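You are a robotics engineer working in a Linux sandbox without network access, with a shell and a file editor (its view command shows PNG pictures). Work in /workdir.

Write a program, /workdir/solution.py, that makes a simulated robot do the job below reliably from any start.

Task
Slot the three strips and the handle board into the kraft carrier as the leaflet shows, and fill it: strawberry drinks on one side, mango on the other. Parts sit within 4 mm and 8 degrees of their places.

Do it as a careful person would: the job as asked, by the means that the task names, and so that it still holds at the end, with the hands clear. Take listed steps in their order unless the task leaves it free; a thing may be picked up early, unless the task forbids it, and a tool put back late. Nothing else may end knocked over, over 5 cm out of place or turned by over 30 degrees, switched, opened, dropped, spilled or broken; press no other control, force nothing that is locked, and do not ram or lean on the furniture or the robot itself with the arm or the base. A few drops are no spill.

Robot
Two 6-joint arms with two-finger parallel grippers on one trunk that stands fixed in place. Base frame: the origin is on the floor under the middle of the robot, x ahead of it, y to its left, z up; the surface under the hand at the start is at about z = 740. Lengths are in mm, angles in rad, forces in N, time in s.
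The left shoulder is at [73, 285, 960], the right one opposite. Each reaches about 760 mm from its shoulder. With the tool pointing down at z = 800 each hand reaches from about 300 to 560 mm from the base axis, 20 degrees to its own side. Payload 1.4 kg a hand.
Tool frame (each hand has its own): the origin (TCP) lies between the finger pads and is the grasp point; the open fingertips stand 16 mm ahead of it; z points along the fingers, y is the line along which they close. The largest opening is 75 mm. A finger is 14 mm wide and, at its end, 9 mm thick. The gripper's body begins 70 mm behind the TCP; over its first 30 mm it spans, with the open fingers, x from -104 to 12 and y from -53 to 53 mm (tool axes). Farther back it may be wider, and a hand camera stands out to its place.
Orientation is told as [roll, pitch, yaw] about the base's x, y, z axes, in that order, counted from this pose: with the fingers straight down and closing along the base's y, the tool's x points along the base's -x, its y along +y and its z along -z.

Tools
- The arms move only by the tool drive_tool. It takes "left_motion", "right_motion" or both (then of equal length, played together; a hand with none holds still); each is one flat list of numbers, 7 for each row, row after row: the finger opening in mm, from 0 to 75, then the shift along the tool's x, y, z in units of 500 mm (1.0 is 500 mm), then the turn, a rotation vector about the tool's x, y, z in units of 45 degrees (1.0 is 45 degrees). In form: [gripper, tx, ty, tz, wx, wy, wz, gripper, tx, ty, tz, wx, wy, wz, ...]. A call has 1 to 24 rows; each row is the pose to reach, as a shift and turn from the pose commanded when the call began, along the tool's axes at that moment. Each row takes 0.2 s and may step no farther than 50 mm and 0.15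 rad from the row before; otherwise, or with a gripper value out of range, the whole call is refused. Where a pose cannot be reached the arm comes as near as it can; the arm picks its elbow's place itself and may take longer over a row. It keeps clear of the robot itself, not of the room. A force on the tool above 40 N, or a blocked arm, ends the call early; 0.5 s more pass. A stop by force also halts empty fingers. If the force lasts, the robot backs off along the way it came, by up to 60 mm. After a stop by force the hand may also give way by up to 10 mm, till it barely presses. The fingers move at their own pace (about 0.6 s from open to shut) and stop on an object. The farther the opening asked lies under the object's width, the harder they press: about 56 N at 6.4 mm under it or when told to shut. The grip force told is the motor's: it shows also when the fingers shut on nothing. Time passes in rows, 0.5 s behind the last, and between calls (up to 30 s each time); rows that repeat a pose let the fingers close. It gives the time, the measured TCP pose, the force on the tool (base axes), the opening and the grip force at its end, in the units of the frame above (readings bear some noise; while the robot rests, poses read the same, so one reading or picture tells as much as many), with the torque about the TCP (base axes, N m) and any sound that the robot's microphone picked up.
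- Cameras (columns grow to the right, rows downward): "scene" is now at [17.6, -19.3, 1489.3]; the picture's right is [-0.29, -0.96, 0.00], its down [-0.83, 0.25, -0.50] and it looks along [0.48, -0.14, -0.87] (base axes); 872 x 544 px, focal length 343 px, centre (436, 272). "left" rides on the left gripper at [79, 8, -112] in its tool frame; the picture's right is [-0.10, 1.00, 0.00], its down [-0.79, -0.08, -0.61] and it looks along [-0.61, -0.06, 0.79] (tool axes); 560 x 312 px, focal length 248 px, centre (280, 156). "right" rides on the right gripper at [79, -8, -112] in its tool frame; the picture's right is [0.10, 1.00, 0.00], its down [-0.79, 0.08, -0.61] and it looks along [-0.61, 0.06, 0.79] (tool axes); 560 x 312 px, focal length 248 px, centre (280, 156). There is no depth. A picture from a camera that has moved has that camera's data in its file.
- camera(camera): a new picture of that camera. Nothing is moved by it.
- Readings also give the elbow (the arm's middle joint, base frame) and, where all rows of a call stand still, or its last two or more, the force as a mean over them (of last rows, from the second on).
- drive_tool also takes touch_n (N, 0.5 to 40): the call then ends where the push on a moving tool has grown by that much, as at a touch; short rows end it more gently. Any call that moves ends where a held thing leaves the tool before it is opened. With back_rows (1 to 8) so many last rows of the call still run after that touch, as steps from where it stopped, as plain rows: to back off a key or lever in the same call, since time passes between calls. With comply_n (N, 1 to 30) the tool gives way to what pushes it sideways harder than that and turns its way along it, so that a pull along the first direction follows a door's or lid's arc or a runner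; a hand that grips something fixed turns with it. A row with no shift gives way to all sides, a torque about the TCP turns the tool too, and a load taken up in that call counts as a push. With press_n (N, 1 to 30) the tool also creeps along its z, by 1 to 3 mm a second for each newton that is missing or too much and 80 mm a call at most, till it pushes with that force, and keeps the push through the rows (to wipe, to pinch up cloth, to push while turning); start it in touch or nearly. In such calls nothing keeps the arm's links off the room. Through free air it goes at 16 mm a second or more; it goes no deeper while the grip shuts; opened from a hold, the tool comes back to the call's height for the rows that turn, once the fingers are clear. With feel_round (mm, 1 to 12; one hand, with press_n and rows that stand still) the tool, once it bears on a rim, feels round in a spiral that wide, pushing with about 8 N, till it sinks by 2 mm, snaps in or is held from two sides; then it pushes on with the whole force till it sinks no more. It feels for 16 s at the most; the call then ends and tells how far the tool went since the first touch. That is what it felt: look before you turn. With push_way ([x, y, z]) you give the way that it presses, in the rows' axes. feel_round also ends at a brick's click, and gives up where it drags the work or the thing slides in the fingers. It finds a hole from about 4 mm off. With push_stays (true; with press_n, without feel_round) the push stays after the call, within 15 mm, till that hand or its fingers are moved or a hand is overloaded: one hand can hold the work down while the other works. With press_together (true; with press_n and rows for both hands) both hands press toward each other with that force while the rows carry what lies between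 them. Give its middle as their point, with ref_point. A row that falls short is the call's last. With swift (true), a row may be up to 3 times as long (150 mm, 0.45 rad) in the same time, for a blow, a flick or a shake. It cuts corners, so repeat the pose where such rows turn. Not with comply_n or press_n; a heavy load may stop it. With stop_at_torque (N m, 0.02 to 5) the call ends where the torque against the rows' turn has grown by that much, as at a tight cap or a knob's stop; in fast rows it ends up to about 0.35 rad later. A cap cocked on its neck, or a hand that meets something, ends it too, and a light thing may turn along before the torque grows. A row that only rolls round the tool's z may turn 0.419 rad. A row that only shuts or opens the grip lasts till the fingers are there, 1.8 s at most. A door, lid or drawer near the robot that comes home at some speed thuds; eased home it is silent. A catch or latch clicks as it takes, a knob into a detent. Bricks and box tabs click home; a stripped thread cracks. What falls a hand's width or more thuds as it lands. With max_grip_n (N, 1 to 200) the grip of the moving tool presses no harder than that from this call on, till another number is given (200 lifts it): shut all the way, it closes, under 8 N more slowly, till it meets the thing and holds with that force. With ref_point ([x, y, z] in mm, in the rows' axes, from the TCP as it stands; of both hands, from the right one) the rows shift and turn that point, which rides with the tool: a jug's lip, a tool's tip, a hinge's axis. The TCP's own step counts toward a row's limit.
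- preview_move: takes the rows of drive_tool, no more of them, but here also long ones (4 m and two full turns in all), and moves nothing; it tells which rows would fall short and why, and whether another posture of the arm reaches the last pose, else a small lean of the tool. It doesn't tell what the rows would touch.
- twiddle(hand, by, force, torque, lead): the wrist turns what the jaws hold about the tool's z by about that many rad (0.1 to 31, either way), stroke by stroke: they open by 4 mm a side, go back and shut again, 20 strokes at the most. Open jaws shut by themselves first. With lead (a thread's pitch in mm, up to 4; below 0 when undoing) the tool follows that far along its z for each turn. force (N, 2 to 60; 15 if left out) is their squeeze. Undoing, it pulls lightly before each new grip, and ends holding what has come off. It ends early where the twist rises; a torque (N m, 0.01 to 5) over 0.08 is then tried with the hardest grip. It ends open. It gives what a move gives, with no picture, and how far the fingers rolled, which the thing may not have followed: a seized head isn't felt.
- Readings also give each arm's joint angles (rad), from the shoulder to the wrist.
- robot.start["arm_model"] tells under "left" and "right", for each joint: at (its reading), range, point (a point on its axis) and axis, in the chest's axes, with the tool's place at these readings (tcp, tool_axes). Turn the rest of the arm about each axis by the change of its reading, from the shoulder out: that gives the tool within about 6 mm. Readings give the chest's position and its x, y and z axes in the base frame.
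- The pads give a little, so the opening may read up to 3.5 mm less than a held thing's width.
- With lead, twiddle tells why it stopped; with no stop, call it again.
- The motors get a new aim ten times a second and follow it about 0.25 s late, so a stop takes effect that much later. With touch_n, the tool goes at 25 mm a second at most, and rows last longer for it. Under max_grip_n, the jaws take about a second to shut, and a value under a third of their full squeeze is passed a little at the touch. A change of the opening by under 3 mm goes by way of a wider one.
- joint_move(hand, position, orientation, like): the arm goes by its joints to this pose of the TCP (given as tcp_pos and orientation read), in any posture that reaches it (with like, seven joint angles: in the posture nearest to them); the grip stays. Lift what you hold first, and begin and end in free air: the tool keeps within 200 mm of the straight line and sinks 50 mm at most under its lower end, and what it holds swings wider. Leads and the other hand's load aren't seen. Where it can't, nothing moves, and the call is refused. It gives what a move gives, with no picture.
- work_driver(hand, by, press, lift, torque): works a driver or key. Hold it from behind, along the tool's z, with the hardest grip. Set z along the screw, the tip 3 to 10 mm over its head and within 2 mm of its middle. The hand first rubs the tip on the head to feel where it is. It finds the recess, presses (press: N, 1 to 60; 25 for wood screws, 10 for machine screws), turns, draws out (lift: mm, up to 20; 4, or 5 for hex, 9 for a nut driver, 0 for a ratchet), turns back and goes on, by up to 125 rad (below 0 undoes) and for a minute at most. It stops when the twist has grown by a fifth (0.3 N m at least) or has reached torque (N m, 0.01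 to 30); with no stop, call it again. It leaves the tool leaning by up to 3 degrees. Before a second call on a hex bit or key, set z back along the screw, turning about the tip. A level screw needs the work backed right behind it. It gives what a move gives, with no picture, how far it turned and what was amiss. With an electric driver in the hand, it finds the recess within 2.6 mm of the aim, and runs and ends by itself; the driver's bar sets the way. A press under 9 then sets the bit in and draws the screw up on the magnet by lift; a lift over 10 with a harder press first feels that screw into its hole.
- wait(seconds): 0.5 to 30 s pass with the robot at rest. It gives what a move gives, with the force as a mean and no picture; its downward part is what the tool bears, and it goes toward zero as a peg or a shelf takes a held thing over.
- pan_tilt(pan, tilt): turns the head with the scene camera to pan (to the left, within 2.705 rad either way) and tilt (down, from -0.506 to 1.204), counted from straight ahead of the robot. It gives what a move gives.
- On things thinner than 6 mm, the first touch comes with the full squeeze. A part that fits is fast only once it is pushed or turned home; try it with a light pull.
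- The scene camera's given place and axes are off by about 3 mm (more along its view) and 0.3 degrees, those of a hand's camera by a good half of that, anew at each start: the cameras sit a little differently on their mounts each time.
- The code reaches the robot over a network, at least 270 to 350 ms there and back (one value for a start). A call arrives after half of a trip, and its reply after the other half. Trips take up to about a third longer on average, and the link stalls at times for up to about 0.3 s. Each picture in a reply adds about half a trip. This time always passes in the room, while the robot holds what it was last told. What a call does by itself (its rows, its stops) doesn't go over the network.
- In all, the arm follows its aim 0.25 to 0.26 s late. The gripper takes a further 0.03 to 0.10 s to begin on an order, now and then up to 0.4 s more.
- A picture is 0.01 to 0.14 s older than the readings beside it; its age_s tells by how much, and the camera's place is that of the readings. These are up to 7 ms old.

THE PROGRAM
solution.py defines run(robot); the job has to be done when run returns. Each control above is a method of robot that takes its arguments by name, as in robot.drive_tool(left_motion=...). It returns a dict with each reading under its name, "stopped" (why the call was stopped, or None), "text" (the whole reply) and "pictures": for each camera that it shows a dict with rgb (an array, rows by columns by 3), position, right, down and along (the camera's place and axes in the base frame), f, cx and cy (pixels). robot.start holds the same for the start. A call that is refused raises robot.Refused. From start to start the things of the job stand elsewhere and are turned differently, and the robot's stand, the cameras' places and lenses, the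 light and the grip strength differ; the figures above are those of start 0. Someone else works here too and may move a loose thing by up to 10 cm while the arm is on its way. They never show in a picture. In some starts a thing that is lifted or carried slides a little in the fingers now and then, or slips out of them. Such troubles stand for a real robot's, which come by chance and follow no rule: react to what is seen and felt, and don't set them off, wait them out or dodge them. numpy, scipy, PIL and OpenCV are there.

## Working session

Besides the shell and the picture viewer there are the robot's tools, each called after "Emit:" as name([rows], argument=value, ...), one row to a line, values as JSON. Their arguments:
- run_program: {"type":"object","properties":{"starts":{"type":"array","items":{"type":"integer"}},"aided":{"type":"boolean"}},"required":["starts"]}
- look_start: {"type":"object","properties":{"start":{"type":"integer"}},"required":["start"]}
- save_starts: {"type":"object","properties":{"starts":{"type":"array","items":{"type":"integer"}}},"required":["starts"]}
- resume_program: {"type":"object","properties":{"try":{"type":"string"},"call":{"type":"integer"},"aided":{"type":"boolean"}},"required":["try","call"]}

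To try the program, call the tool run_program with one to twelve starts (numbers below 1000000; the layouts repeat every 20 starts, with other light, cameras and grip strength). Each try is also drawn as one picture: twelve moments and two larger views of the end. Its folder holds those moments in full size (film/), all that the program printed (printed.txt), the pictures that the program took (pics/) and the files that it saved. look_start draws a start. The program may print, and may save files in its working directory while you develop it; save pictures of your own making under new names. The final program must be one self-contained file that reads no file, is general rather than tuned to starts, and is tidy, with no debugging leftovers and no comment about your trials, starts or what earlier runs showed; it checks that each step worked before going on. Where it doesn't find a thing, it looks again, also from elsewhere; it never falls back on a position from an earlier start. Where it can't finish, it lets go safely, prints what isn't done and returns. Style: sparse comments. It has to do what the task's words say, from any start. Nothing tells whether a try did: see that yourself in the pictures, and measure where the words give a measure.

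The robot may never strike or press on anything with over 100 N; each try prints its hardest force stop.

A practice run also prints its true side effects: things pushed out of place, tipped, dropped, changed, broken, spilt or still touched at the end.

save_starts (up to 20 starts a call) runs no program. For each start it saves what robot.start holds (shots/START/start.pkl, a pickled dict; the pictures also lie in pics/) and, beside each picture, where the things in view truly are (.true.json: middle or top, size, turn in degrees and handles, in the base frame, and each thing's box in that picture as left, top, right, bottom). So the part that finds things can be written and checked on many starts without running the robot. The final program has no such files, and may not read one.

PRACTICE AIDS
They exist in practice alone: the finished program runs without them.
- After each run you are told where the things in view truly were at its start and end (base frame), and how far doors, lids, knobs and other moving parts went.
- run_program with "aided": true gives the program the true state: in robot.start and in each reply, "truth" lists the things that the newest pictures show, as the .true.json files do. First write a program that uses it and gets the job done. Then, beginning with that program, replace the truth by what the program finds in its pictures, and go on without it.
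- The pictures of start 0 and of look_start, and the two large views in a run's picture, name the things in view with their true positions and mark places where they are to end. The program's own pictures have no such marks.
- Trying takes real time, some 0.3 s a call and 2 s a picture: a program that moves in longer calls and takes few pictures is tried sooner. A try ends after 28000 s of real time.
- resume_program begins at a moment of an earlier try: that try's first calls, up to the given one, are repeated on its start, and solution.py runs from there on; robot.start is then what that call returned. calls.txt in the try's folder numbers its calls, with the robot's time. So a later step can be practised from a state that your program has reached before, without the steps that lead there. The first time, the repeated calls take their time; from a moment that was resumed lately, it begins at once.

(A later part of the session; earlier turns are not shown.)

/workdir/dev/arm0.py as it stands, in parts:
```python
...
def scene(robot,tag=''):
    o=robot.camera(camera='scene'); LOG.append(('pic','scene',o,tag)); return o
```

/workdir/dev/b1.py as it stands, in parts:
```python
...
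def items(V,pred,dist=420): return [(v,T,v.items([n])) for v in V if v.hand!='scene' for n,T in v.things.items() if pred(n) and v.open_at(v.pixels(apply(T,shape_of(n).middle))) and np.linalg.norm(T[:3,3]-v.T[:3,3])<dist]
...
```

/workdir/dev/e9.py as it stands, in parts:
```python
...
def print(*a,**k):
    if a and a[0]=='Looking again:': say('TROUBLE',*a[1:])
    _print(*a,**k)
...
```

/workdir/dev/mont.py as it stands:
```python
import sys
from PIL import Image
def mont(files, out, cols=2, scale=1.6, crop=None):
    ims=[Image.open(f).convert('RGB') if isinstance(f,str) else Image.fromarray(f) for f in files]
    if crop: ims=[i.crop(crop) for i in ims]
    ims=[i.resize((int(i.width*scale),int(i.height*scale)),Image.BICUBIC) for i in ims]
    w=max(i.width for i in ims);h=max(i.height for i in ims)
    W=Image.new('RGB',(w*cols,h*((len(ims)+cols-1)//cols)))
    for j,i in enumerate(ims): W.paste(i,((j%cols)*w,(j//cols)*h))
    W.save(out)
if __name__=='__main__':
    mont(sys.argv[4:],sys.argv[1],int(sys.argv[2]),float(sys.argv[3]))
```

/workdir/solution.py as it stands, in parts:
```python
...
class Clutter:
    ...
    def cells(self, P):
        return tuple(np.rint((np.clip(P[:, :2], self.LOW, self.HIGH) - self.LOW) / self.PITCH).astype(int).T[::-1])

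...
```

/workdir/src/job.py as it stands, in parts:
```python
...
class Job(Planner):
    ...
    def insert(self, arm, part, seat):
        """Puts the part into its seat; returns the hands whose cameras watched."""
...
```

View /workdir/runs/064_start305/film.png

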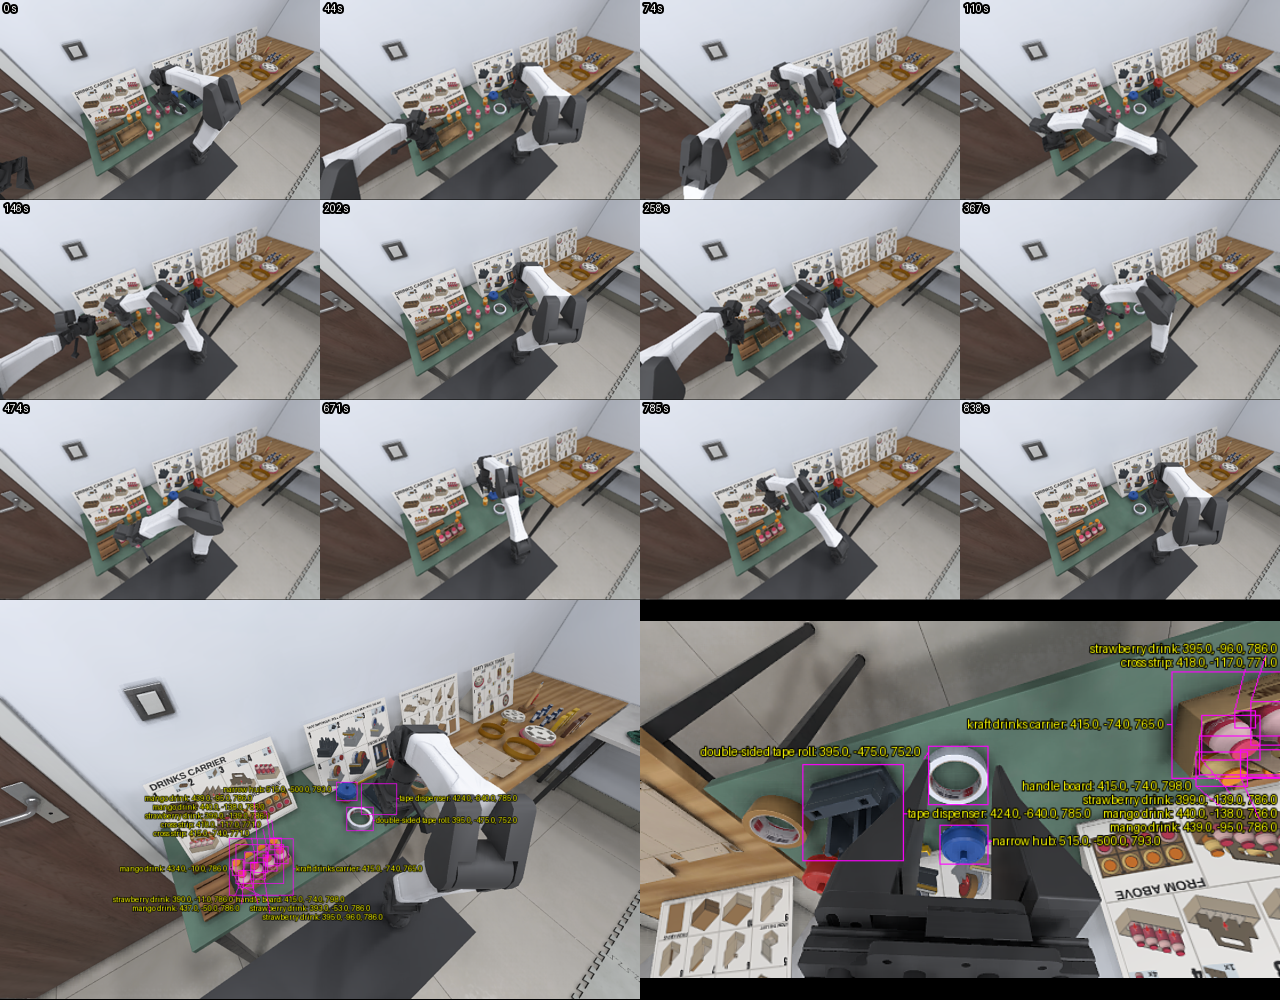

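View /workdir/runs/064_start309/film.png

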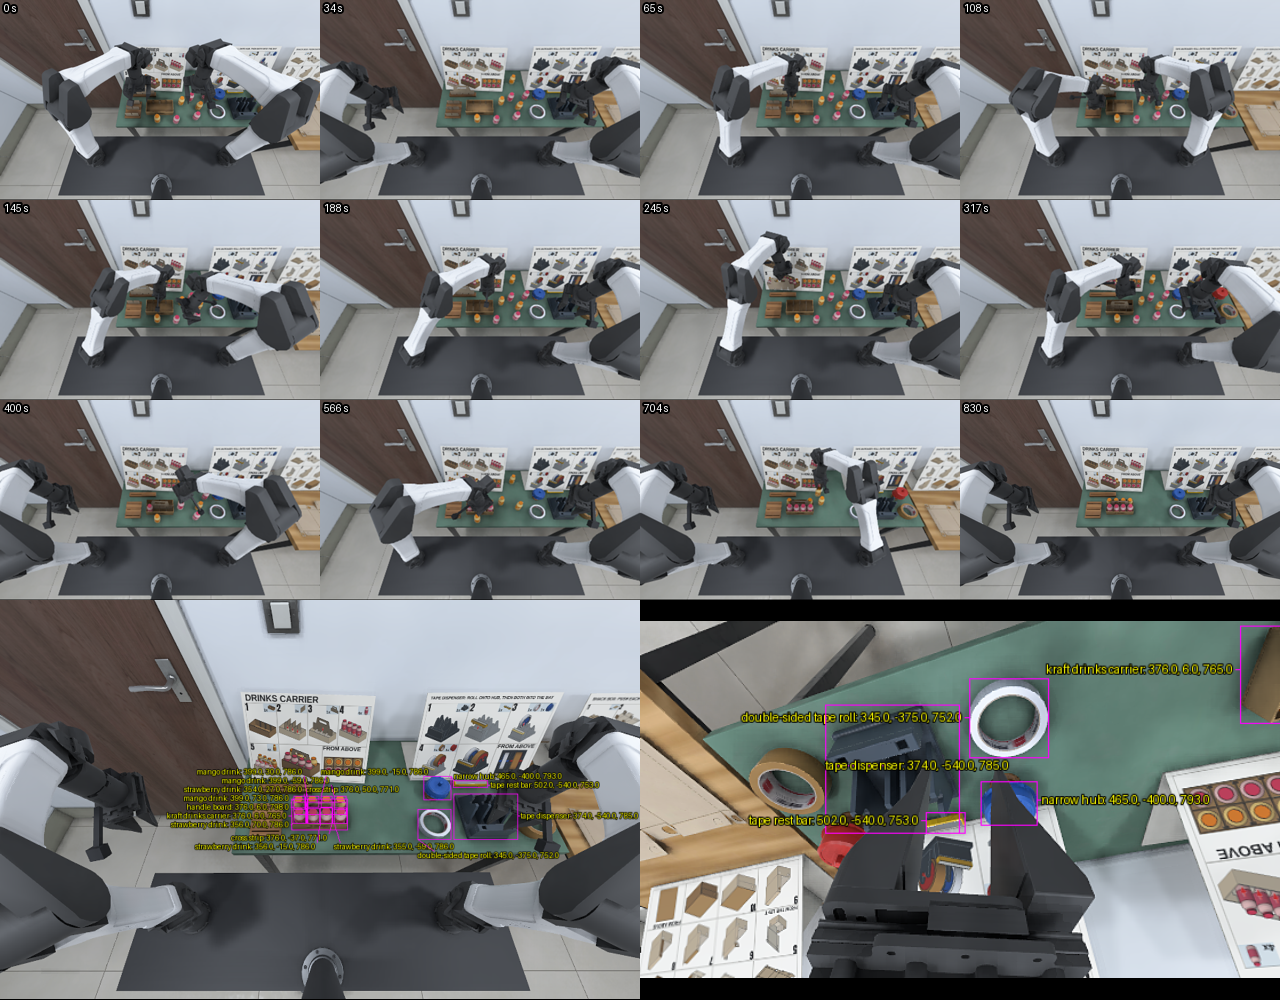

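```bash
cd /workdir/runs && python ../dev/mont.py ../tmp/v.png 3 1.0 064_start305/pics/{103_right,108_right,125_right,128_right,199_right,212_right}.png 064_start309/pics/{116_right,162_right,177_left,194_right,210_right,215_right}.png; sed -n 92,112p 064_start305/calls.txt | tr '\n' ';'; ls 064_start300/pics | grep png | sed -n '/^36/,/^40/p' | tr '\n' ' '
```

```text
92 189.1 s drive_tool;93 191.0 s drive_tool;94 192.0 s drive_tool;95 193.2 s drive_tool;96 194.2 s drive_tool;97 195.4 s drive_tool;98 201.2 s drive_tool;99 201.5 s camera;100 212.1 s drive_tool;101 212.4 s camera;102 215.1 s drive_tool;103 215.5 s camera;104 217.0 s drive_tool;105 218.1 s drive_tool;106 219.1 s drive_tool;107 220.3 s drive_tool;108 221.5 s drive_tool;109 223.5 s drive_tool;110 223.8 s camera;111 230.0 s drive_tool;112 230.4 s camera;360_right.png 365_right.png 369_right.png 371_right.png 374_right.png 387_scene.png 389_right.png 391_right.png 395_right.png 398_right.png 401_right.png 
```

View /workdir/tmp/v.png

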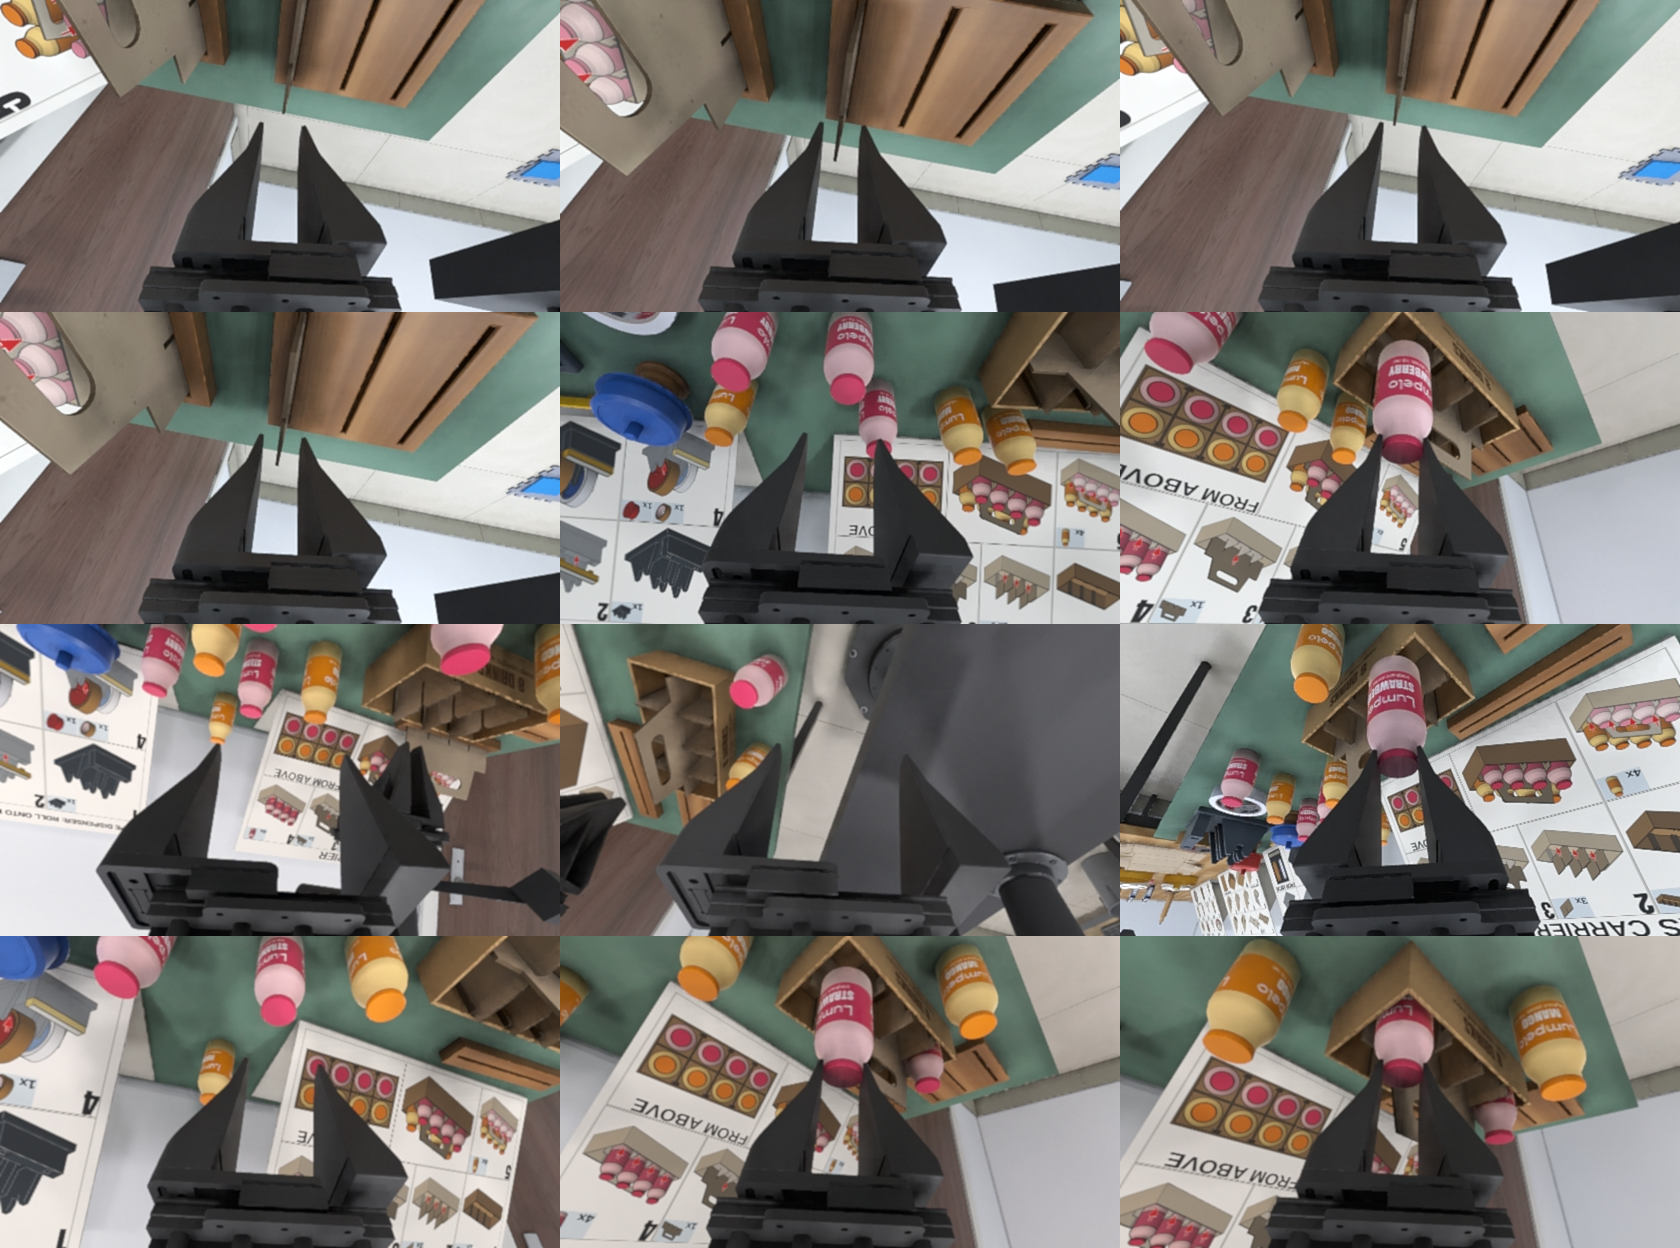

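```bash
cd /workdir/runs && python - <<'EOF'
import sys; sys.path.insert(0,'/workdir/dev')
from mont import mont
from PIL import Image
import numpy as np
f=['064_start305/pics/%s.png'%n for n in ('148_left','176_right','183_right','190_right','195_right')]+['064_start300/pics/%s.png'%n for n in ('371_right','374_right','389_right')]
f.append(np.array(Image.open('064_start300/pics/387_scene.png').convert('RGB').crop((250,130,670,364)).resize((560,312))))
mont(f,'../tmp/v.png',3,1.0)
EOF
```

```text
(no output)
```

View /workdir/tmp/v.png

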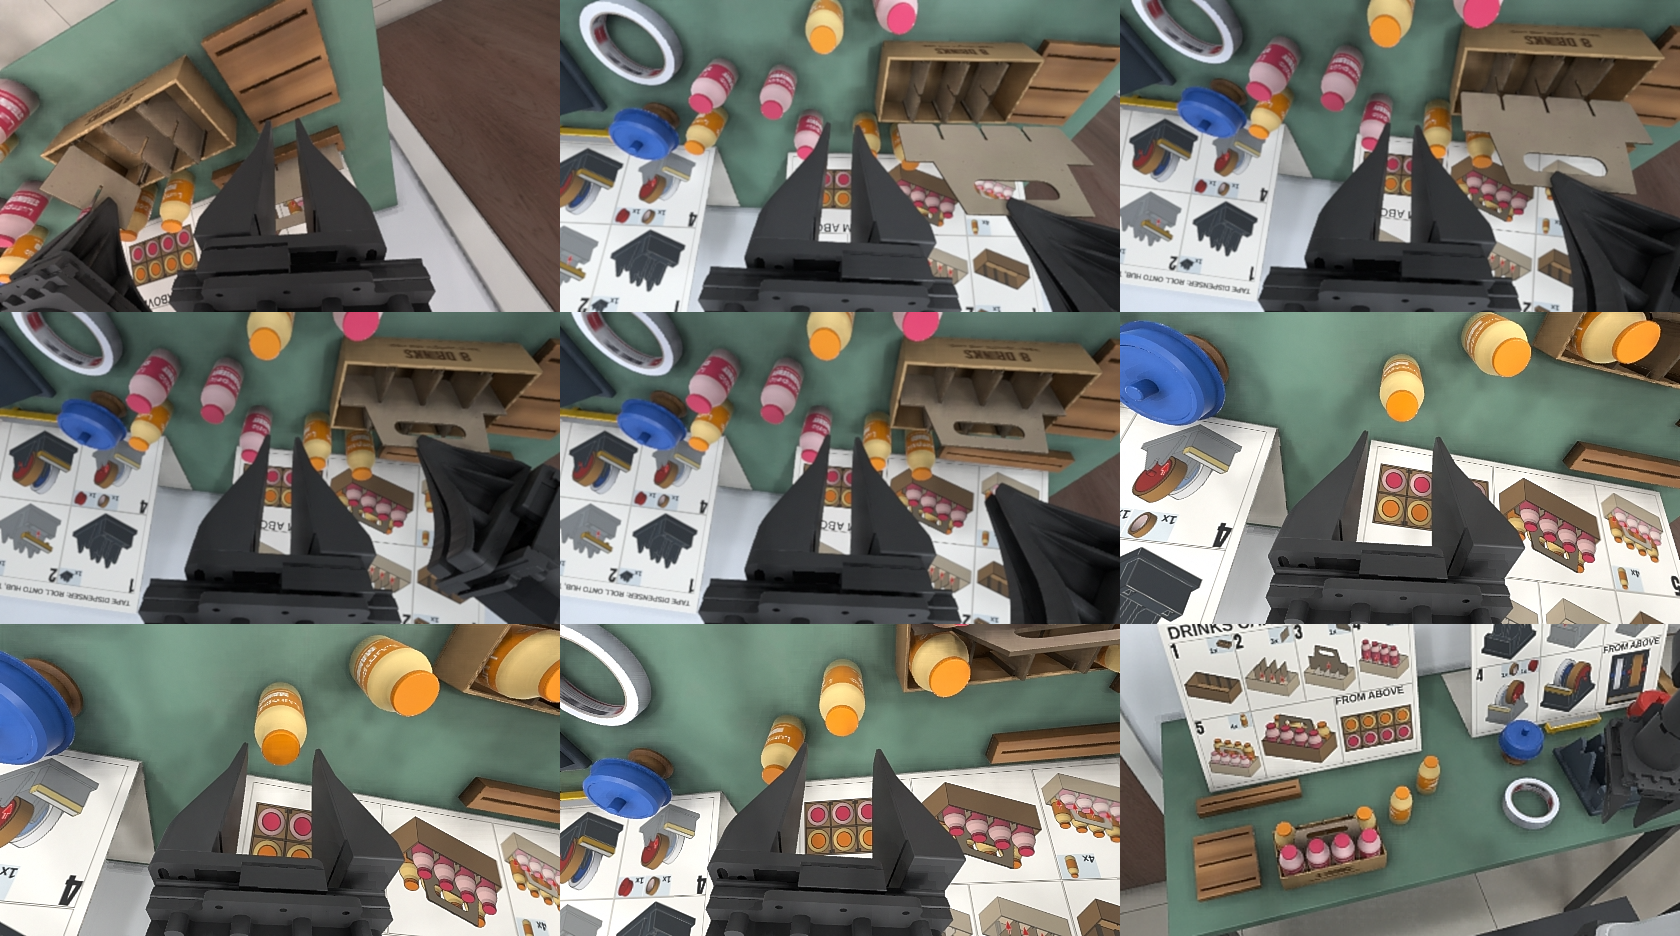

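Emit:
run_program(starts=[310,311,312,313,314,315,316,317,318,319])

```text
start 310: the program ran to its end; ended at 810 s after 436 calls; force stops 0; side effects: none; picture: runs/065_start310/film.png
truly, at the start (base frame, mm): kraft drinks carrier middle [314.0, -85.0, 765.0], turned -72.0 degrees; cross strip middle [270.0, 85.0, 771.0], turned -90.0 degrees; cross strip middle [315.0, 85.0, 771.0], turned -90.0 degrees; cross strip middle [360.0, 85.0, 771.0], turned -90.0 degrees; handle board middle [437.0, 30.0, 798.0], turned -90.0 degrees; strawberry drink middle [246.0, -234.0, 782.0], turned 36.0 degrees; strawberry drink middle [342.0, -258.0, 782.0], turned -139.0 degrees; strawberry drink middle [304.0, -354.0, 782.0], turned -122.0 degrees; strawberry drink middle [516.0, -368.0, 782.0], turned 173.0 degrees; mango drink middle [234.0, -348.0, 782.0], turned -122.0 degrees; mango drink middle [430.0, -127.0, 782.0], turned -166.0 degrees; mango drink middle [428.0, -203.0, 782.0], turned -135.0 degrees; mango drink middle [415.0, -324.0, 782.0], turned 7.0 degrees; double-sided tape roll middle [295.0, -475.0, 752.0], turned -90.0 degrees; narrow hub middle [415.0, -500.0, 793.0], turned -90.0 degrees; leaflet middle [571.0, -100.0, 873.0], turned -90.0 degrees
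truly, at the end (base frame, mm): kraft drinks carrier middle [311.0, -83.0, 765.0], turned -72.0 degrees; cross strip middle [297.0, -42.0, 771.0], turned 18.0 degrees; cross strip middle [311.0, -83.0, 771.0], turned 18.0 degrees; cross strip middle [324.0, -124.0, 771.0], turned -162.0 degrees; handle board middle [310.0, -83.0, 798.0], turned -72.0 degrees; strawberry drink middle [285.0, -70.0, 786.0], turned 135.0 degrees; strawberry drink middle [270.0, -28.0, 786.0], turned 2.0 degrees; strawberry drink middle [311.0, -152.0, 786.0], turned -49.0 degrees; strawberry drink middle [297.0, -110.0, 786.0], turned -159.0 degrees; mango drink middle [337.0, -98.0, 786.0], turned -58.0 degrees; mango drink middle [350.0, -138.0, 786.0], turned 160.0 degrees; mango drink middle [313.0, -14.0, 786.0], turned -110.0 degrees; mango drink middle [324.0, -56.0, 786.0], turned 31.0 degrees; double-sided tape roll middle [295.0, -475.0, 752.0], turned -90.0 degrees; narrow hub middle [415.0, -500.0, 793.0], turned -90.0 degrees; tape dispenser middle [324.0, -640.0, 785.0], turned -90.0 degrees
truly, parts that move: light switch rocker turns from -7 (shut) to 7 (open) degrees: 7 at the start, 7 to 7 on the way, 7 at the end
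The carrier is built and filled.

start 311: the program ran to its end; ended at 760 s after 380 calls; force stops 0; side effects: none; picture: runs/065_start311/film.png
truly, at the start (base frame, mm): kraft drinks carrier middle [402.0, -19.0, 765.0], turned -89.0 degrees; cross strip middle [370.0, 185.0, 771.0], turned -90.0 degrees; cross strip middle [415.0, 185.0, 771.0], turned -90.0 degrees; cross strip middle [460.0, 185.0, 771.0], turned -90.0 degrees; handle board middle [537.0, 130.0, 798.0], turned -90.0 degrees; strawberry drink middle [495.0, 70.0, 782.0], turned 166.0 degrees; strawberry drink middle [376.0, -197.0, 782.0], turned -56.0 degrees; strawberry drink middle [310.0, -90.0, 782.0], turned 25.0 degrees; strawberry drink middle [442.0, -157.0, 782.0], turned -8.0 degrees; mango drink middle [599.0, -274.0, 782.0], turned 131.0 degrees; mango drink middle [513.0, -123.0, 782.0], turned 28.0 degrees; mango drink middle [450.0, -265.0, 782.0], turned 5.0 degrees; mango drink middle [381.0, -273.0, 782.0], turned 27.0 degrees; double-sided tape roll middle [395.0, -375.0, 752.0], turned -90.0 degrees; narrow hub middle [515.0, -400.0, 793.0], turned -90.0 degrees; tape dispenser middle [424.0, -540.0, 785.0], turned -90.0 degrees
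truly, at the end (base frame, mm): kraft drinks carrier middle [400.0, -21.0, 765.0], turned -88.0 degrees; cross strip middle [398.0, 22.0, 771.0], turned 2.0 degrees; cross strip middle [400.0, -21.0, 771.0], turned 2.0 degrees; cross strip middle [401.0, -65.0, 771.0], turned 2.0 degrees; handle board middle [400.0, -21.0, 798.0], turned -88.0 degrees; strawberry drink middle [376.0, 44.0, 786.0], turned 151.0 degrees; strawberry drink middle [377.0, 1.0, 786.0], turned -60.0 degrees; strawberry drink middle [379.0, -42.0, 786.0], turned 79.0 degrees; strawberry drink middle [381.0, -87.0, 786.0], turned 16.0 degrees; mango drink middle [420.0, 44.0, 786.0], turned 168.0 degrees; mango drink middle [424.0, -84.0, 786.0], turned -8.0 degrees; mango drink middle [422.0, 0.0, 786.0], turned 4.0 degrees; mango drink middle [424.0, -43.0, 786.0], turned 21.0 degrees; double-sided tape roll middle [395.0, -375.0, 752.0], turned -90.0 degrees; tape dispenser middle [424.0, -540.0, 785.0], turned -90.0 degrees; narrow hub middle [515.0, -400.0, 793.0], turned -90.0 degrees
The carrier is built and filled.

start 312: the program ran to its end; ended at 699 s after 351 calls; force stops 0; side effects: none; picture: runs/065_start312/film.png
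truly, at the start (base frame, mm): kraft drinks carrier middle [261.0, -89.0, 765.0], turned -90.0 degrees; cross strip middle [270.0, 85.0, 771.0], turned -90.0 degrees; cross strip middle [315.0, 85.0, 771.0], turned -90.0 degrees; cross strip middle [360.0, 85.0, 771.0], turned -90.0 degrees; handle board middle [437.0, 30.0, 798.0], turned -90.0 degrees; strawberry drink middle [255.0, -256.0, 782.0], turned 36.0 degrees; strawberry drink middle [371.0, -151.0, 782.0], turned 165.0 degrees; strawberry drink middle [247.0, -355.0, 782.0], turned -93.0 degrees; strawberry drink middle [434.0, -162.0, 782.0], turned -80.0 degrees; mango drink middle [408.0, -233.0, 782.0], turned -121.0 degrees; mango drink middle [560.0, -304.0, 782.0], turned -102.0 degrees; mango drink middle [322.0, -217.0, 782.0], turned 171.0 degrees; mango drink middle [345.0, -311.0, 782.0], turned -147.0 degrees; narrow hub middle [415.0, -500.0, 793.0], turned -90.0 degrees; double-sided tape roll middle [295.0, -475.0, 752.0], turned -90.0 degrees; leaflet middle [579.0, -39.0, 873.0], turned -90.0 degrees
truly, at the end (base frame, mm): kraft drinks carrier middle [260.0, -85.0, 765.0], turned -90.0 degrees; cross strip middle [260.0, -42.0, 771.0], turned 0.0 degrees; cross strip middle [260.0, -85.0, 771.0], turned 0.0 degrees; cross strip middle [260.0, -128.0, 771.0], turned 1.0 degrees; handle board middle [260.0, -85.0, 798.0], turned -90.0 degrees; strawberry drink middle [238.0, -63.0, 786.0], turned 108.0 degrees; strawberry drink middle [239.0, -105.0, 786.0], turned -123.0 degrees; strawberry drink middle [239.0, -20.0, 786.0], turned 90.0 degrees; strawberry drink middle [238.0, -151.0, 786.0], turned -58.0 degrees; mango drink middle [281.0, -108.0, 786.0], turned -130.0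 degrees; mango drink middle [283.0, -151.0, 786.0], turned -18.0 degrees; mango drink middle [281.0, -21.0, 786.0], turned -165.0 degrees; mango drink middle [281.0, -63.0, 786.0], turned -134.0 degrees; double-sided tape roll middle [295.0, -475.0, 752.0], turned -90.0 degrees; narrow hub middle [415.0, -500.0, 793.0], turned -90.0 degrees; tape dispenser middle [324.0, -640.0, 785.0], turned -90.0 degrees
The carrier is built and filled.

start 313: the program ran to its end; ended at 713 s after 347 calls; force stops 0; side effects: none; picture: runs/065_start313/film.png
truly, at the start (base frame, mm): kraft drinks carrier middle [318.0, -33.0, 765.0], turned -89.0 degrees; cross strip middle [320.0, 135.0, 771.0], turned -90.0 degrees; cross strip middle [365.0, 135.0, 771.0], turned -90.0 degrees; cross strip middle [410.0, 135.0, 771.0], turned -90.0 degrees; handle board middle [487.0, 80.0, 798.0], turned -90.0 degrees; strawberry drink middle [321.0, -183.0, 782.0], turned -81.0 degrees; strawberry drink middle [391.0, -335.0, 782.0], turned -86.0 degrees; strawberry drink middle [267.0, -319.0, 782.0], turned -96.0 degrees; strawberry drink middle [465.0, -273.0, 782.0], turned 105.0 degrees; mango drink middle [316.0, -263.0, 782.0], turned -89.0 degrees; mango drink middle [391.0, -258.0, 782.0], turned 32.0 degrees; mango drink middle [478.0, -55.0, 782.0], turned -18.0 degrees; mango drink middle [441.0, -142.0, 782.0], turned 110.0 degrees; double-sided tape roll middle [345.0, -425.0, 752.0], turned -90.0 degrees; narrow hub middle [465.0, -450.0, 793.0], turned -90.0 degrees; leaflet middle [621.0, -91.0, 873.0], turned -91.0 degrees
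truly, at the end (base frame, mm): kraft drinks carrier middle [317.0, -30.0, 765.0], turned -88.0 degrees; cross strip middle [316.0, 13.0, 771.0], turned 2.0 degrees; cross strip middle [317.0, -31.0, 771.0], turned 2.0 degrees; cross strip middle [319.0, -74.0, 771.0], turned 2.0 degrees; handle board middle [317.0, -31.0, 798.0], turned -88.0 degrees; strawberry drink middle [297.0, -53.0, 786.0], turned -17.0 degrees; strawberry drink middle [294.0, 34.0, 786.0], turned 48.0 degrees; strawberry drink middle [295.0, -8.0, 786.0], turned 65.0 degrees; strawberry drink middle [299.0, -95.0, 786.0], turned 148.0 degrees; mango drink middle [337.0, -10.0, 786.0], turned -95.0 degrees; mango drink middle [339.0, -51.0, 786.0], turned 26.0 degrees; mango drink middle [340.0, -95.0, 786.0], turned -67.0 degrees; mango drink middle [337.0, 36.0, 786.0], turned 129.0 degrees; double-sided tape roll middle [345.0, -425.0, 752.0], turned -90.0 degrees; narrow hub middle [465.0, -450.0, 793.0], turned -90.0 degrees; tape dispenser middle [374.0, -590.0, 785.0], turned -90.0 degrees
The carrier is built and filled.

start 314: the program ran to its end; ended at 731 s after 363 calls; force stops 0; side effects: none; picture: runs/065_start314/film.png
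truly, at the start (base frame, mm): kraft drinks carrier middle [309.0, -100.0, 765.0], turned -90.0 degrees; cross strip middle [270.0, 85.0, 771.0], turned -90.0 degrees; cross strip middle [315.0, 85.0, 771.0], turned -90.0 degrees; cross strip middle [360.0, 85.0, 771.0], turned -90.0 degrees; handle board middle [437.0, 30.0, 798.0], turned -90.0 degrees; strawberry drink middle [266.0, -263.0, 782.0], turned -106.0 degrees; strawberry drink middle [419.0, -103.0, 782.0], turned 84.0 degrees; strawberry drink middle [254.0, -382.0, 782.0], turned 43.0 degrees; strawberry drink middle [394.0, -10.0, 782.0], turned 89.0 degrees; mango drink middle [403.0, -205.0, 782.0], turned 37.0 degrees; mango drink middle [333.0, -320.0, 782.0], turned -17.0 degrees; mango drink middle [408.0, -356.0, 782.0], turned 122.0 degrees; mango drink middle [418.0, -280.0, 782.0], turned 11.0 degrees; double-sided tape roll middle [295.0, -475.0, 752.0], turned -90.0 degrees; narrow hub middle [415.0, -500.0, 793.0], turned -90.0 degrees; leaflet middle [576.0, -131.0, 873.0], turned -91.0 degrees
truly, at the end (base frame, mm): kraft drinks carrier middle [310.0, -102.0, 765.0], turned -91.0 degrees; cross strip middle [311.0, -59.0, 771.0], turned -1.0 degrees; cross strip middle [310.0, -102.0, 771.0], turned -1.0 degrees; cross strip middle [310.0, -145.0, 771.0], turned 179.0 degrees; handle board middle [310.0, -102.0, 798.0], turned -91.0 degrees; strawberry drink middle [289.0, -166.0, 786.0], turned -47.0 degrees; strawberry drink middle [288.0, -123.0, 786.0], turned 134.0 degrees; strawberry drink middle [290.0, -37.0, 786.0], turned -148.0 degrees; strawberry drink middle [289.0, -81.0, 786.0], turned 24.0 degrees; mango drink middle [334.0, -37.0, 786.0], turned 62.0 degrees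; mango drink middle [332.0, -166.0, 786.0], turned -37.0 degrees; mango drink middle [333.0, -81.0, 786.0], turned 126.0 degrees; mango drink middle [331.0, -124.0, 786.0], turned 8.0 degrees; double-sided tape roll middle [295.0, -475.0, 752.0], turned -90.0 degrees; narrow hub middle [415.0, -500.0, 793.0], turned -90.0 degrees; tape dispenser middle [324.0, -640.0, 785.0], turned -90.0 degrees
The carrier is built and filled.

start 315: the program ran to its end; ended at 874 s after 409 calls; force stops 0; side effects: none; picture: runs/065_start315/film.png
truly, at the start (base frame, mm): kraft drinks carrier middle [291.0, -92.0, 765.0], turned 126.0 degrees; cross strip middle [270.0, 85.0, 771.0], turned -90.0 degrees; cross strip middle [315.0, 85.0, 771.0], turned -90.0 degrees; cross strip middle [360.0, 85.0, 771.0], turned -90.0 degrees; handle board middle [437.0, 30.0, 798.0], turned -90.0 degrees; strawberry drink middle [401.0, -271.0, 782.0], turned 16.0 degrees; strawberry drink middle [427.0, -400.0, 782.0], turned 50.0 degrees; strawberry drink middle [264.0, -365.0, 782.0], turned 179.0 degrees; strawberry drink middle [330.0, -257.0, 782.0], turned -127.0 degrees; mango drink middle [255.0, -258.0, 782.0], turned -88.0 degrees; mango drink middle [429.0, -120.0, 782.0], turned -16.0 degrees; mango drink middle [330.0, -348.0, 782.0], turned 73.0 degrees; mango drink middle [419.0, -211.0, 782.0], turned -172.0 degrees; double-sided tape roll middle [295.0, -475.0, 752.0], turned -90.0 degrees; narrow hub middle [415.0, -500.0, 793.0], turned -90.0 degrees; leaflet middle [567.0, -88.0, 873.0], turned -90.0 degrees
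truly, at the end (base frame, mm): kraft drinks carrier middle [291.0, -87.0, 765.0], turned 127.0 degrees; cross strip middle [266.0, -51.0, 771.0], turned 37.0 degrees; cross strip middle [291.0, -87.0, 771.0], turned 37.0 degrees; cross strip middle [317.0, -122.0, 771.0], turned -143.0 degrees; handle board middle [291.0, -87.0, 798.0], turned -54.0 degrees; strawberry drink middle [288.0, -118.0, 786.0], turned 51.0 degrees; strawberry drink middle [261.0, -82.0, 786.0], turned 105.0 degrees; strawberry drink middle [236.0, -48.0, 786.0], turned -155.0 degrees; strawberry drink middle [313.0, -152.0, 786.0], turned -59.0 degrees; mango drink middle [296.0, -57.0, 786.0], turned -46.0 degrees; mango drink middle [348.0, -125.0, 786.0], turned -39.0 degrees; mango drink middle [321.0, -90.0, 786.0], turned 122.0 degrees; mango drink middle [270.0, -22.0, 786.0], turned -133.0 degrees; double-sided tape roll middle [295.0, -475.0, 752.0], turned -90.0 degrees; narrow hub middle [415.0, -500.0, 793.0], turned -90.0 degrees; tape dispenser middle [324.0, -640.0, 785.0], turned -90.0 degrees
truly, parts that move: door lever turns from 0 (shut) to 40 (open) degrees: -0 at the start, -0 to -0 on the way, -0 at the end
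Looking again: a thing is not where it was
The carrier is built and filled.

start 316: the program ran to its end; ended at 770 s after 355 calls; force stops 0; side effects: none; picture: runs/065_start316/film.png
truly, at the start (base frame, mm): kraft drinks carrier middle [385.0, 74.0, 765.0], turned -89.0 degrees; cross strip middle [370.0, 235.0, 771.0], turned -90.0 degrees; cross strip middle [415.0, 235.0, 771.0], turned -90.0 degrees; cross strip middle [460.0, 235.0, 771.0], turned -90.0 degrees; handle board middle [537.0, 180.0, 798.0], turned -90.0 degrees; strawberry drink middle [536.0, -233.0, 782.0], turned -66.0 degrees; strawberry drink middle [383.0, -131.0, 782.0], turned -59.0 degrees; strawberry drink middle [517.0, -138.0, 782.0], turned -173.0 degrees; strawberry drink middle [332.0, -214.0, 782.0], turned 110.0 degrees; mango drink middle [418.0, -216.0, 782.0], turned -90.0 degrees; mango drink middle [449.0, -147.0, 782.0], turned 85.0 degrees; mango drink middle [503.0, -54.0, 782.0], turned -157.0 degrees; mango drink middle [524.0, 39.0, 782.0], turned 103.0 degrees; tape dispenser middle [424.0, -490.0, 785.0], turned -90.0 degrees; double-sided tape roll middle [395.0, -325.0, 752.0], turned -90.0 degrees; kraft tape roll middle [395.0, -655.0, 758.0], turned -90.0 degrees
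truly, at the end (base frame, mm): kraft drinks carrier middle [384.0, 73.0, 765.0], turned -90.0 degrees; cross strip middle [383.0, 116.0, 771.0], turned 0.0 degrees; cross strip middle [383.0, 73.0, 771.0], turned 0.0 degrees; cross strip middle [383.0, 29.0, 771.0], turned 0.0 degrees; handle board middle [383.0, 73.0, 798.0], turned -89.0 degrees; strawberry drink middle [363.0, 8.0, 786.0], turned -30.0 degrees; strawberry drink middle [361.0, 139.0, 786.0], turned -46.0 degrees; strawberry drink middle [362.0, 95.0, 786.0], turned -174.0 degrees; strawberry drink middle [361.0, 53.0, 786.0], turned 173.0 degrees; mango drink middle [406.0, 8.0, 786.0], turned -120.0 degrees; mango drink middle [403.0, 52.0, 786.0], turned 63.0 degrees; mango drink middle [405.0, 138.0, 786.0], turned -146.0 degrees; mango drink middle [406.0, 95.0, 786.0], turned 132.0 degrees; double-sided tape roll middle [395.0, -325.0, 752.0], turned -90.0 degrees; tape dispenser middle [424.0, -490.0, 785.0], turned -90.0 degrees; narrow hub middle [515.0, -350.0, 793.0], turned -90.0 degrees
The carrier is built and filled.

start 317: the program ran to its end; ended at 817 s after 411 calls; force stops 0; side effects: none; picture: runs/065_start317/film.png
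truly, at the start (base frame, mm): kraft drinks carrier middle [414.0, 14.0, 765.0], turned 174.0 degrees; cross strip middle [320.0, 235.0, 771.0], turned -90.0 degrees; cross strip middle [365.0, 235.0, 771.0], turned -90.0 degrees; cross strip middle [410.0, 235.0, 771.0], turned -90.0 degrees; handle board middle [487.0, 180.0, 798.0], turned -90.0 degrees; strawberry drink middle [371.0, -85.0, 782.0], turned 117.0 degrees; strawberry drink middle [351.0, -160.0, 782.0], turned 167.0 degrees; strawberry drink middle [296.0, -82.0, 782.0], turned -75.0 degrees; strawberry drink middle [485.0, -142.0, 782.0], turned -168.0 degrees; mango drink middle [449.0, -259.0, 782.0], turned -166.0 degrees; mango drink middle [280.0, 7.0, 782.0], turned -8.0 degrees; mango drink middle [331.0, -226.0, 782.0], turned -54.0 degrees; mango drink middle [423.0, -186.0, 782.0], turned 97.0 degrees; double-sided tape roll middle [345.0, -325.0, 752.0], turned -90.0 degrees; narrow hub middle [465.0, -350.0, 793.0], turned -90.0 degrees; tape dispenser middle [374.0, -490.0, 785.0], turned -90.0 degrees
truly, at the end (base frame, mm): kraft drinks carrier middle [417.0, 16.0, 765.0], turned 175.0 degrees; cross strip middle [374.0, 19.0, 771.0], turned -95.0 degrees; cross strip middle [417.0, 16.0, 771.0], turned -95.0 degrees; cross strip middle [461.0, 12.0, 771.0], turned -95.0 degrees; handle board middle [417.0, 15.0, 798.0], turned -5.0 degrees; strawberry drink middle [482.0, -13.0, 786.0], turned 130.0 degrees; strawberry drink middle [439.0, -6.0, 786.0], turned -127.0 degrees; strawberry drink middle [395.0, -4.0, 786.0], turned -111.0 degrees; strawberry drink middle [352.0, -1.0, 786.0], turned -152.0 degrees; mango drink middle [484.0, 33.0, 786.0], turned -121.0 degrees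; mango drink middle [354.0, 42.0, 786.0], turned 45.0 degrees; mango drink middle [396.0, 37.0, 786.0], turned 16.0 degrees; mango drink middle [440.0, 37.0, 786.0], turned 58.0 degrees; tape dispenser middle [374.0, -490.0, 785.0], turned -90.0 degrees; double-sided tape roll middle [345.0, -325.0, 752.0], turned -90.0 degrees; narrow hub middle [465.0, -350.0, 793.0], turned -90.0 degrees
Looking again: a part slipped out of the fingers
The carrier is built and filled.

start 318: the program ran to its end; ended at 747 s after 372 calls; force stops 0; side effects: none; picture: runs/065_start318/film.png
truly, at the start (base frame, mm): kraft drinks carrier middle [300.0, -39.0, 765.0], turned -103.0 degrees; cross strip middle [270.0, 135.0, 771.0], turned -90.0 degrees; cross strip middle [315.0, 135.0, 771.0], turned -90.0 degrees; cross strip middle [360.0, 135.0, 771.0], turned -90.0 degrees; handle board middle [437.0, 80.0, 798.0], turned -90.0 degrees; strawberry drink middle [272.0, -176.0, 782.0], turned -86.0 degrees; strawberry drink middle [323.0, -258.0, 782.0], turned -56.0 degrees; strawberry drink middle [416.0, -176.0, 782.0], turned 146.0 degrees; strawberry drink middle [418.0, -105.0, 782.0], turned 157.0 degrees; mango drink middle [332.0, -188.0, 782.0], turned -106.0 degrees; mango drink middle [406.0, -250.0, 782.0], turned 18.0 degrees; mango drink middle [513.0, -299.0, 782.0], turned -127.0 degrees; mango drink middle [396.0, -314.0, 782.0], turned -174.0 degrees; narrow hub middle [415.0, -450.0, 793.0], turned -90.0 degrees; double-sided tape roll middle [295.0, -425.0, 752.0], turned -90.0 degrees; leaflet middle [564.0, -20.0, 873.0], turned -92.0 degrees
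truly, at the end (base frame, mm): kraft drinks carrier middle [299.0, -39.0, 765.0], turned -103.0 degrees; cross strip middle [310.0, 2.0, 771.0], turned -13.0 degrees; cross strip middle [300.0, -40.0, 771.0], turned -13.0 degrees; cross strip middle [290.0, -82.0, 771.0], turned -13.0 degrees; handle board middle [300.0, -40.0, 798.0], turned -104.0 degrees; strawberry drink middle [295.0, 28.0, 786.0], turned -75.0 degrees; strawberry drink middle [283.0, -15.0, 786.0], turned 91.0 degrees; strawberry drink middle [262.0, -99.0, 786.0], turned 158.0 degrees; strawberry drink middle [273.0, -58.0, 786.0], turned -105.0 degrees; mango drink middle [314.0, -66.0, 786.0], turned -141.0 degrees; mango drink middle [335.0, 18.0, 786.0], turned 31.0 degrees; mango drink middle [305.0, -108.0, 786.0], turned -140.0 degrees; mango drink middle [326.0, -25.0, 786.0], turned 175.0 degrees; double-sided tape roll middle [295.0, -425.0, 752.0], turned -90.0 degrees; narrow hub middle [415.0, -450.0, 793.0], turned -90.0 degrees; tape dispenser middle [324.0, -590.0, 785.0], turned -90.0 degrees
Looking again: a part slipped out of the fingers
The carrier is built and filled.

start 319: the program ran to its end; ended at 795 s after 392 calls; force stops 0; side effects: none; picture: runs/065_start319/film.png
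truly, at the start (base frame, mm): kraft drinks carrier middle [430.0, -55.0, 765.0], turned -92.0 degrees; cross strip middle [420.0, 135.0, 771.0], turned -90.0 degrees; cross strip middle [465.0, 135.0, 771.0], turned -90.0 degrees; cross strip middle [510.0, 135.0, 771.0], turned -90.0 degrees; handle board middle [587.0, 80.0, 798.0], turned -90.0 degrees; strawberry drink middle [459.0, -197.0, 782.0], turned -168.0 degrees; strawberry drink middle [466.0, -267.0, 782.0], turned -100.0 degrees; strawberry drink middle [405.0, -311.0, 782.0], turned 107.0 degrees; strawberry drink middle [567.0, -299.0, 782.0], turned -126.0 degrees; mango drink middle [549.0, -224.0, 782.0], turned -118.0 degrees; mango drink middle [569.0, -121.0, 782.0], turned 133.0 degrees; mango drink middle [589.0, -40.0, 782.0], turned -87.0 degrees; mango drink middle [534.0, -50.0, 782.0], turned 179.0 degrees; double-sided tape roll middle [445.0, -425.0, 752.0], turned -90.0 degrees; tape dispenser middle [474.0, -590.0, 785.0], turned -90.0 degrees; narrow hub middle [565.0, -450.0, 793.0], turned -90.0 degrees
truly, at the end (base frame, mm): kraft drinks carrier middle [425.0, -48.0, 765.0], turned -91.0 degrees; cross strip middle [426.0, -5.0, 771.0], turned -1.0 degrees; cross strip middle [425.0, -48.0, 771.0], turned -1.0 degrees; cross strip middle [425.0, -92.0, 771.0], turned -1.0 degrees; handle board middle [426.0, -48.0, 798.0], turned -91.0 degrees; strawberry drink middle [405.0, -71.0, 786.0], turned -120.0 degrees; strawberry drink middle [406.0, -24.0, 786.0], turned -97.0 degrees; strawberry drink middle [403.0, 18.0, 786.0], turned 77.0 degrees; strawberry drink middle [404.0, -113.0, 786.0], turned -87.0 degrees; mango drink middle [448.0, -27.0, 786.0], turned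 -128.0 degrees; mango drink middle [446.0, -112.0, 786.0], turned 78.0 degrees; mango drink middle [449.0, 15.0, 786.0], turned -90.0 degrees; mango drink middle [446.0, -69.0, 786.0], turned 152.0 degrees; double-sided tape roll middle [445.0, -425.0, 752.0], turned -90.0 degrees; tape dispenser middle [474.0, -590.0, 785.0], turned -90.0 degrees; narrow hub middle [565.0, -450.0, 793.0], turned -90.0 degrees
The carrier is built and filled.
```

```bash
cd /workdir && cmp solution.py runs/065_start319/solution.py && cmp solution.py runs/064_start300/solution.py && cmp solution.py old/final_candidate3.py && echo "same file as tested"
cat > dev/v18.py <<'EOF'
import numpy as np
# true end values copied from the reply of run 065: carrier, strips, board (x, y, turn); strawberry, mango (x, y)
E={
310:((311,-83,-72),[(297,-42,18),(311,-83,18),(324,-124,-162)],(310,-83,-72),[(285,-70),(270,-28),(311,-152),(297,-110)],[(337,-98),(350,-138),(313,-14),(324,-56)]),
311:((400,-21,-88),[(398,22,2),(400,-21,2),(401,-65,2)],(400,-21,-88),[(376,44),(377,1),(379,-42),(381,-87)],[(420,44),(424,-84),(422,0),(424,-43)]),
312:((260,-85,-90),[(260,-42,0),(260,-85,0),(260,-128,1)],(260,-85,-90),[(238,-63),(239,-105),(239,-20),(238,-151)],[(281,-108),(283,-151),(281,-21),(281,-63)]),
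313:((317,-30,-88),[(316,13,2),(317,-31,2),(319,-74,2)],(317,-31,-88),[(297,-53),(294,34),(295,-8),(299,-95)],[(337,-10),(339,-51),(340,-95),(337,36)]),
314:((310,-102,-91),[(311,-59,-1),(310,-102,-1),(310,-145,179)],(310,-102,-91),[(289,-166),(288,-123),(290,-37),(289,-81)],[(334,-37),(332,-166),(333,-81),(331,-124)]),
315:((291,-87,127),[(266,-51,37),(291,-87,37),(317,-122,-143)],(291,-87,-54),[(288,-118),(261,-82),(236,-48),(313,-152)],[(296,-57),(348,-125),(321,-90),(270,-22)]),
316:((384,73,-90),[(383,116,0),(383,73,0),(383,29,0)],(383,73,-89),[(363,8),(361,139),(362,95),(361,53)],[(406,8),(403,52),(405,138),(406,95)]),
317:((417,16,175),[(374,19,-95),(417,16,-95),(461,12,-95)],(417,15,-5),[(482,-13),(439,-6),(395,-4),(352,-1)],[(484,33),(354,42),(396,37),(440,37)]),
318:((299,-39,-103),[(310,2,-13),(300,-40,-13),(290,-82,-13)],(300,-40,-104),[(295,28),(283,-15),(262,-99),(273,-58)],[(314,-66),(335,18),(305,-108),(326,-25)]),
319:((425,-48,-91),[(426,-5,-1),(425,-48,-1),(425,-92,-1)],(426,-48,-91),[(405,-71),(406,-24),(403,18),(404,-113)],[(448,-27),(446,-112),(449,15),(446,-69)])}
S={310:(314,-85),311:(402,-19),312:(261,-89),313:(318,-33),314:(309,-100),315:(291,-92),316:(385,74),317:(414,14),318:(300,-39),319:(430,-55)}
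for k,(c,st,b,s,m) in E.items():
    a=np.radians(c[2]); R=np.array([[np.cos(a),-np.sin(a)],[np.sin(a),np.cos(a)]])
    def rel(P):
        L=(np.array(P,float)[:,:2]-c[:2])@R; return L[np.argsort(L[:,0])]
    w=lambda d: abs((d+90)%180-90)
    card=max(np.linalg.norm(rel(st)-[(-43,0),(0,0),(43,0)],axis=1).max(),np.linalg.norm(rel([b])))
    ang=max([w(t[2]-c[2]-90) for t in st]+[w(b[2]-c[2])])
    side=np.sign(rel(s)[0,1]); cells=lambda g: np.c_[[-65.2,-21.5,21.5,65.2],np.full(4,22*g)]
    dr=max(np.linalg.norm(rel(s)-cells(side),axis=1).max(),np.linalg.norm(rel(m)-cells(-side),axis=1).max())
    print(k,'cards %.1f mm %d deg, drinks %.1f mm, carrier moved %.1f'%(card,ang,dr,np.hypot(c[0]-S[k][0],c[1]-S[k][1])))
EOF
python dev/v18.py
for s in 315 317 318; do echo "== $s"; ls runs/065_start$s/pics | grep png | grep -v '^000' | grep -B3 -A2 scene | tr '\n' ' '; echo; done
python - <<'EOF'
import sys,glob; sys.path.insert(0,'/workdir/dev')
from mont import mont
mont([sorted(glob.glob('/workdir/runs/065_start%d/pics/*scene.png'%s))[-1] for s in range(310,320)],'/workdir/tmp/end.png',3,.75)
EOF
```

```text
same file as tested
310 cards 1.0 mm 0 deg, drinks 2.1 mm, carrier moved 3.6
311 cards 1.1 mm 0 deg, drinks 1.8 mm, carrier moved 2.8
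312 cards 0.0 mm 1 deg, drinks 1.8 mm, carrier moved 4.1
313 cards 1.1 mm 0 deg, drinks 2.6 mm, carrier moved 3.2
314 cards 0.8 mm 0 deg, drinks 2.3 mm, carrier moved 2.2
315 cards 1.9 mm 1 deg, drinks 1.8 mm, carrier moved 5.0
316 cards 1.4 mm 1 deg, drinks 3.0 mm, carrier moved 1.4
317 cards 1.2 mm 0 deg, drinks 3.2 mm, carrier moved 3.6
318 cards 1.6 mm 1 deg, drinks 3.1 mm, carrier moved 1.0
319 cards 1.3 mm 0 deg, drinks 3.4 mm, carrier moved 8.6
== 315
007_scene.png 010_right.png 016_left.png -- 360_right.png 363_right.png 368_right.png 373_scene.png 375_right.png 381_right.png -- 438_right.png 443_right.png 447_right.png 452_scene.png 
== 317
006_scene.png 009_right.png 015_left.png -- 216_left.png 219_left.png 226_left.png 234_scene.png 236_left.png 239_left.png -- 441_left.png 446_left.png 450_left.png 455_scene.png 
== 318
006_scene.png 010_right.png 016_left.png -- 358_right.png 360_right.png 366_right.png 374_scene.png 376_right.png 378_right.png -- 400_right.png 405_right.png 409_right.png 414_scene.png 
```

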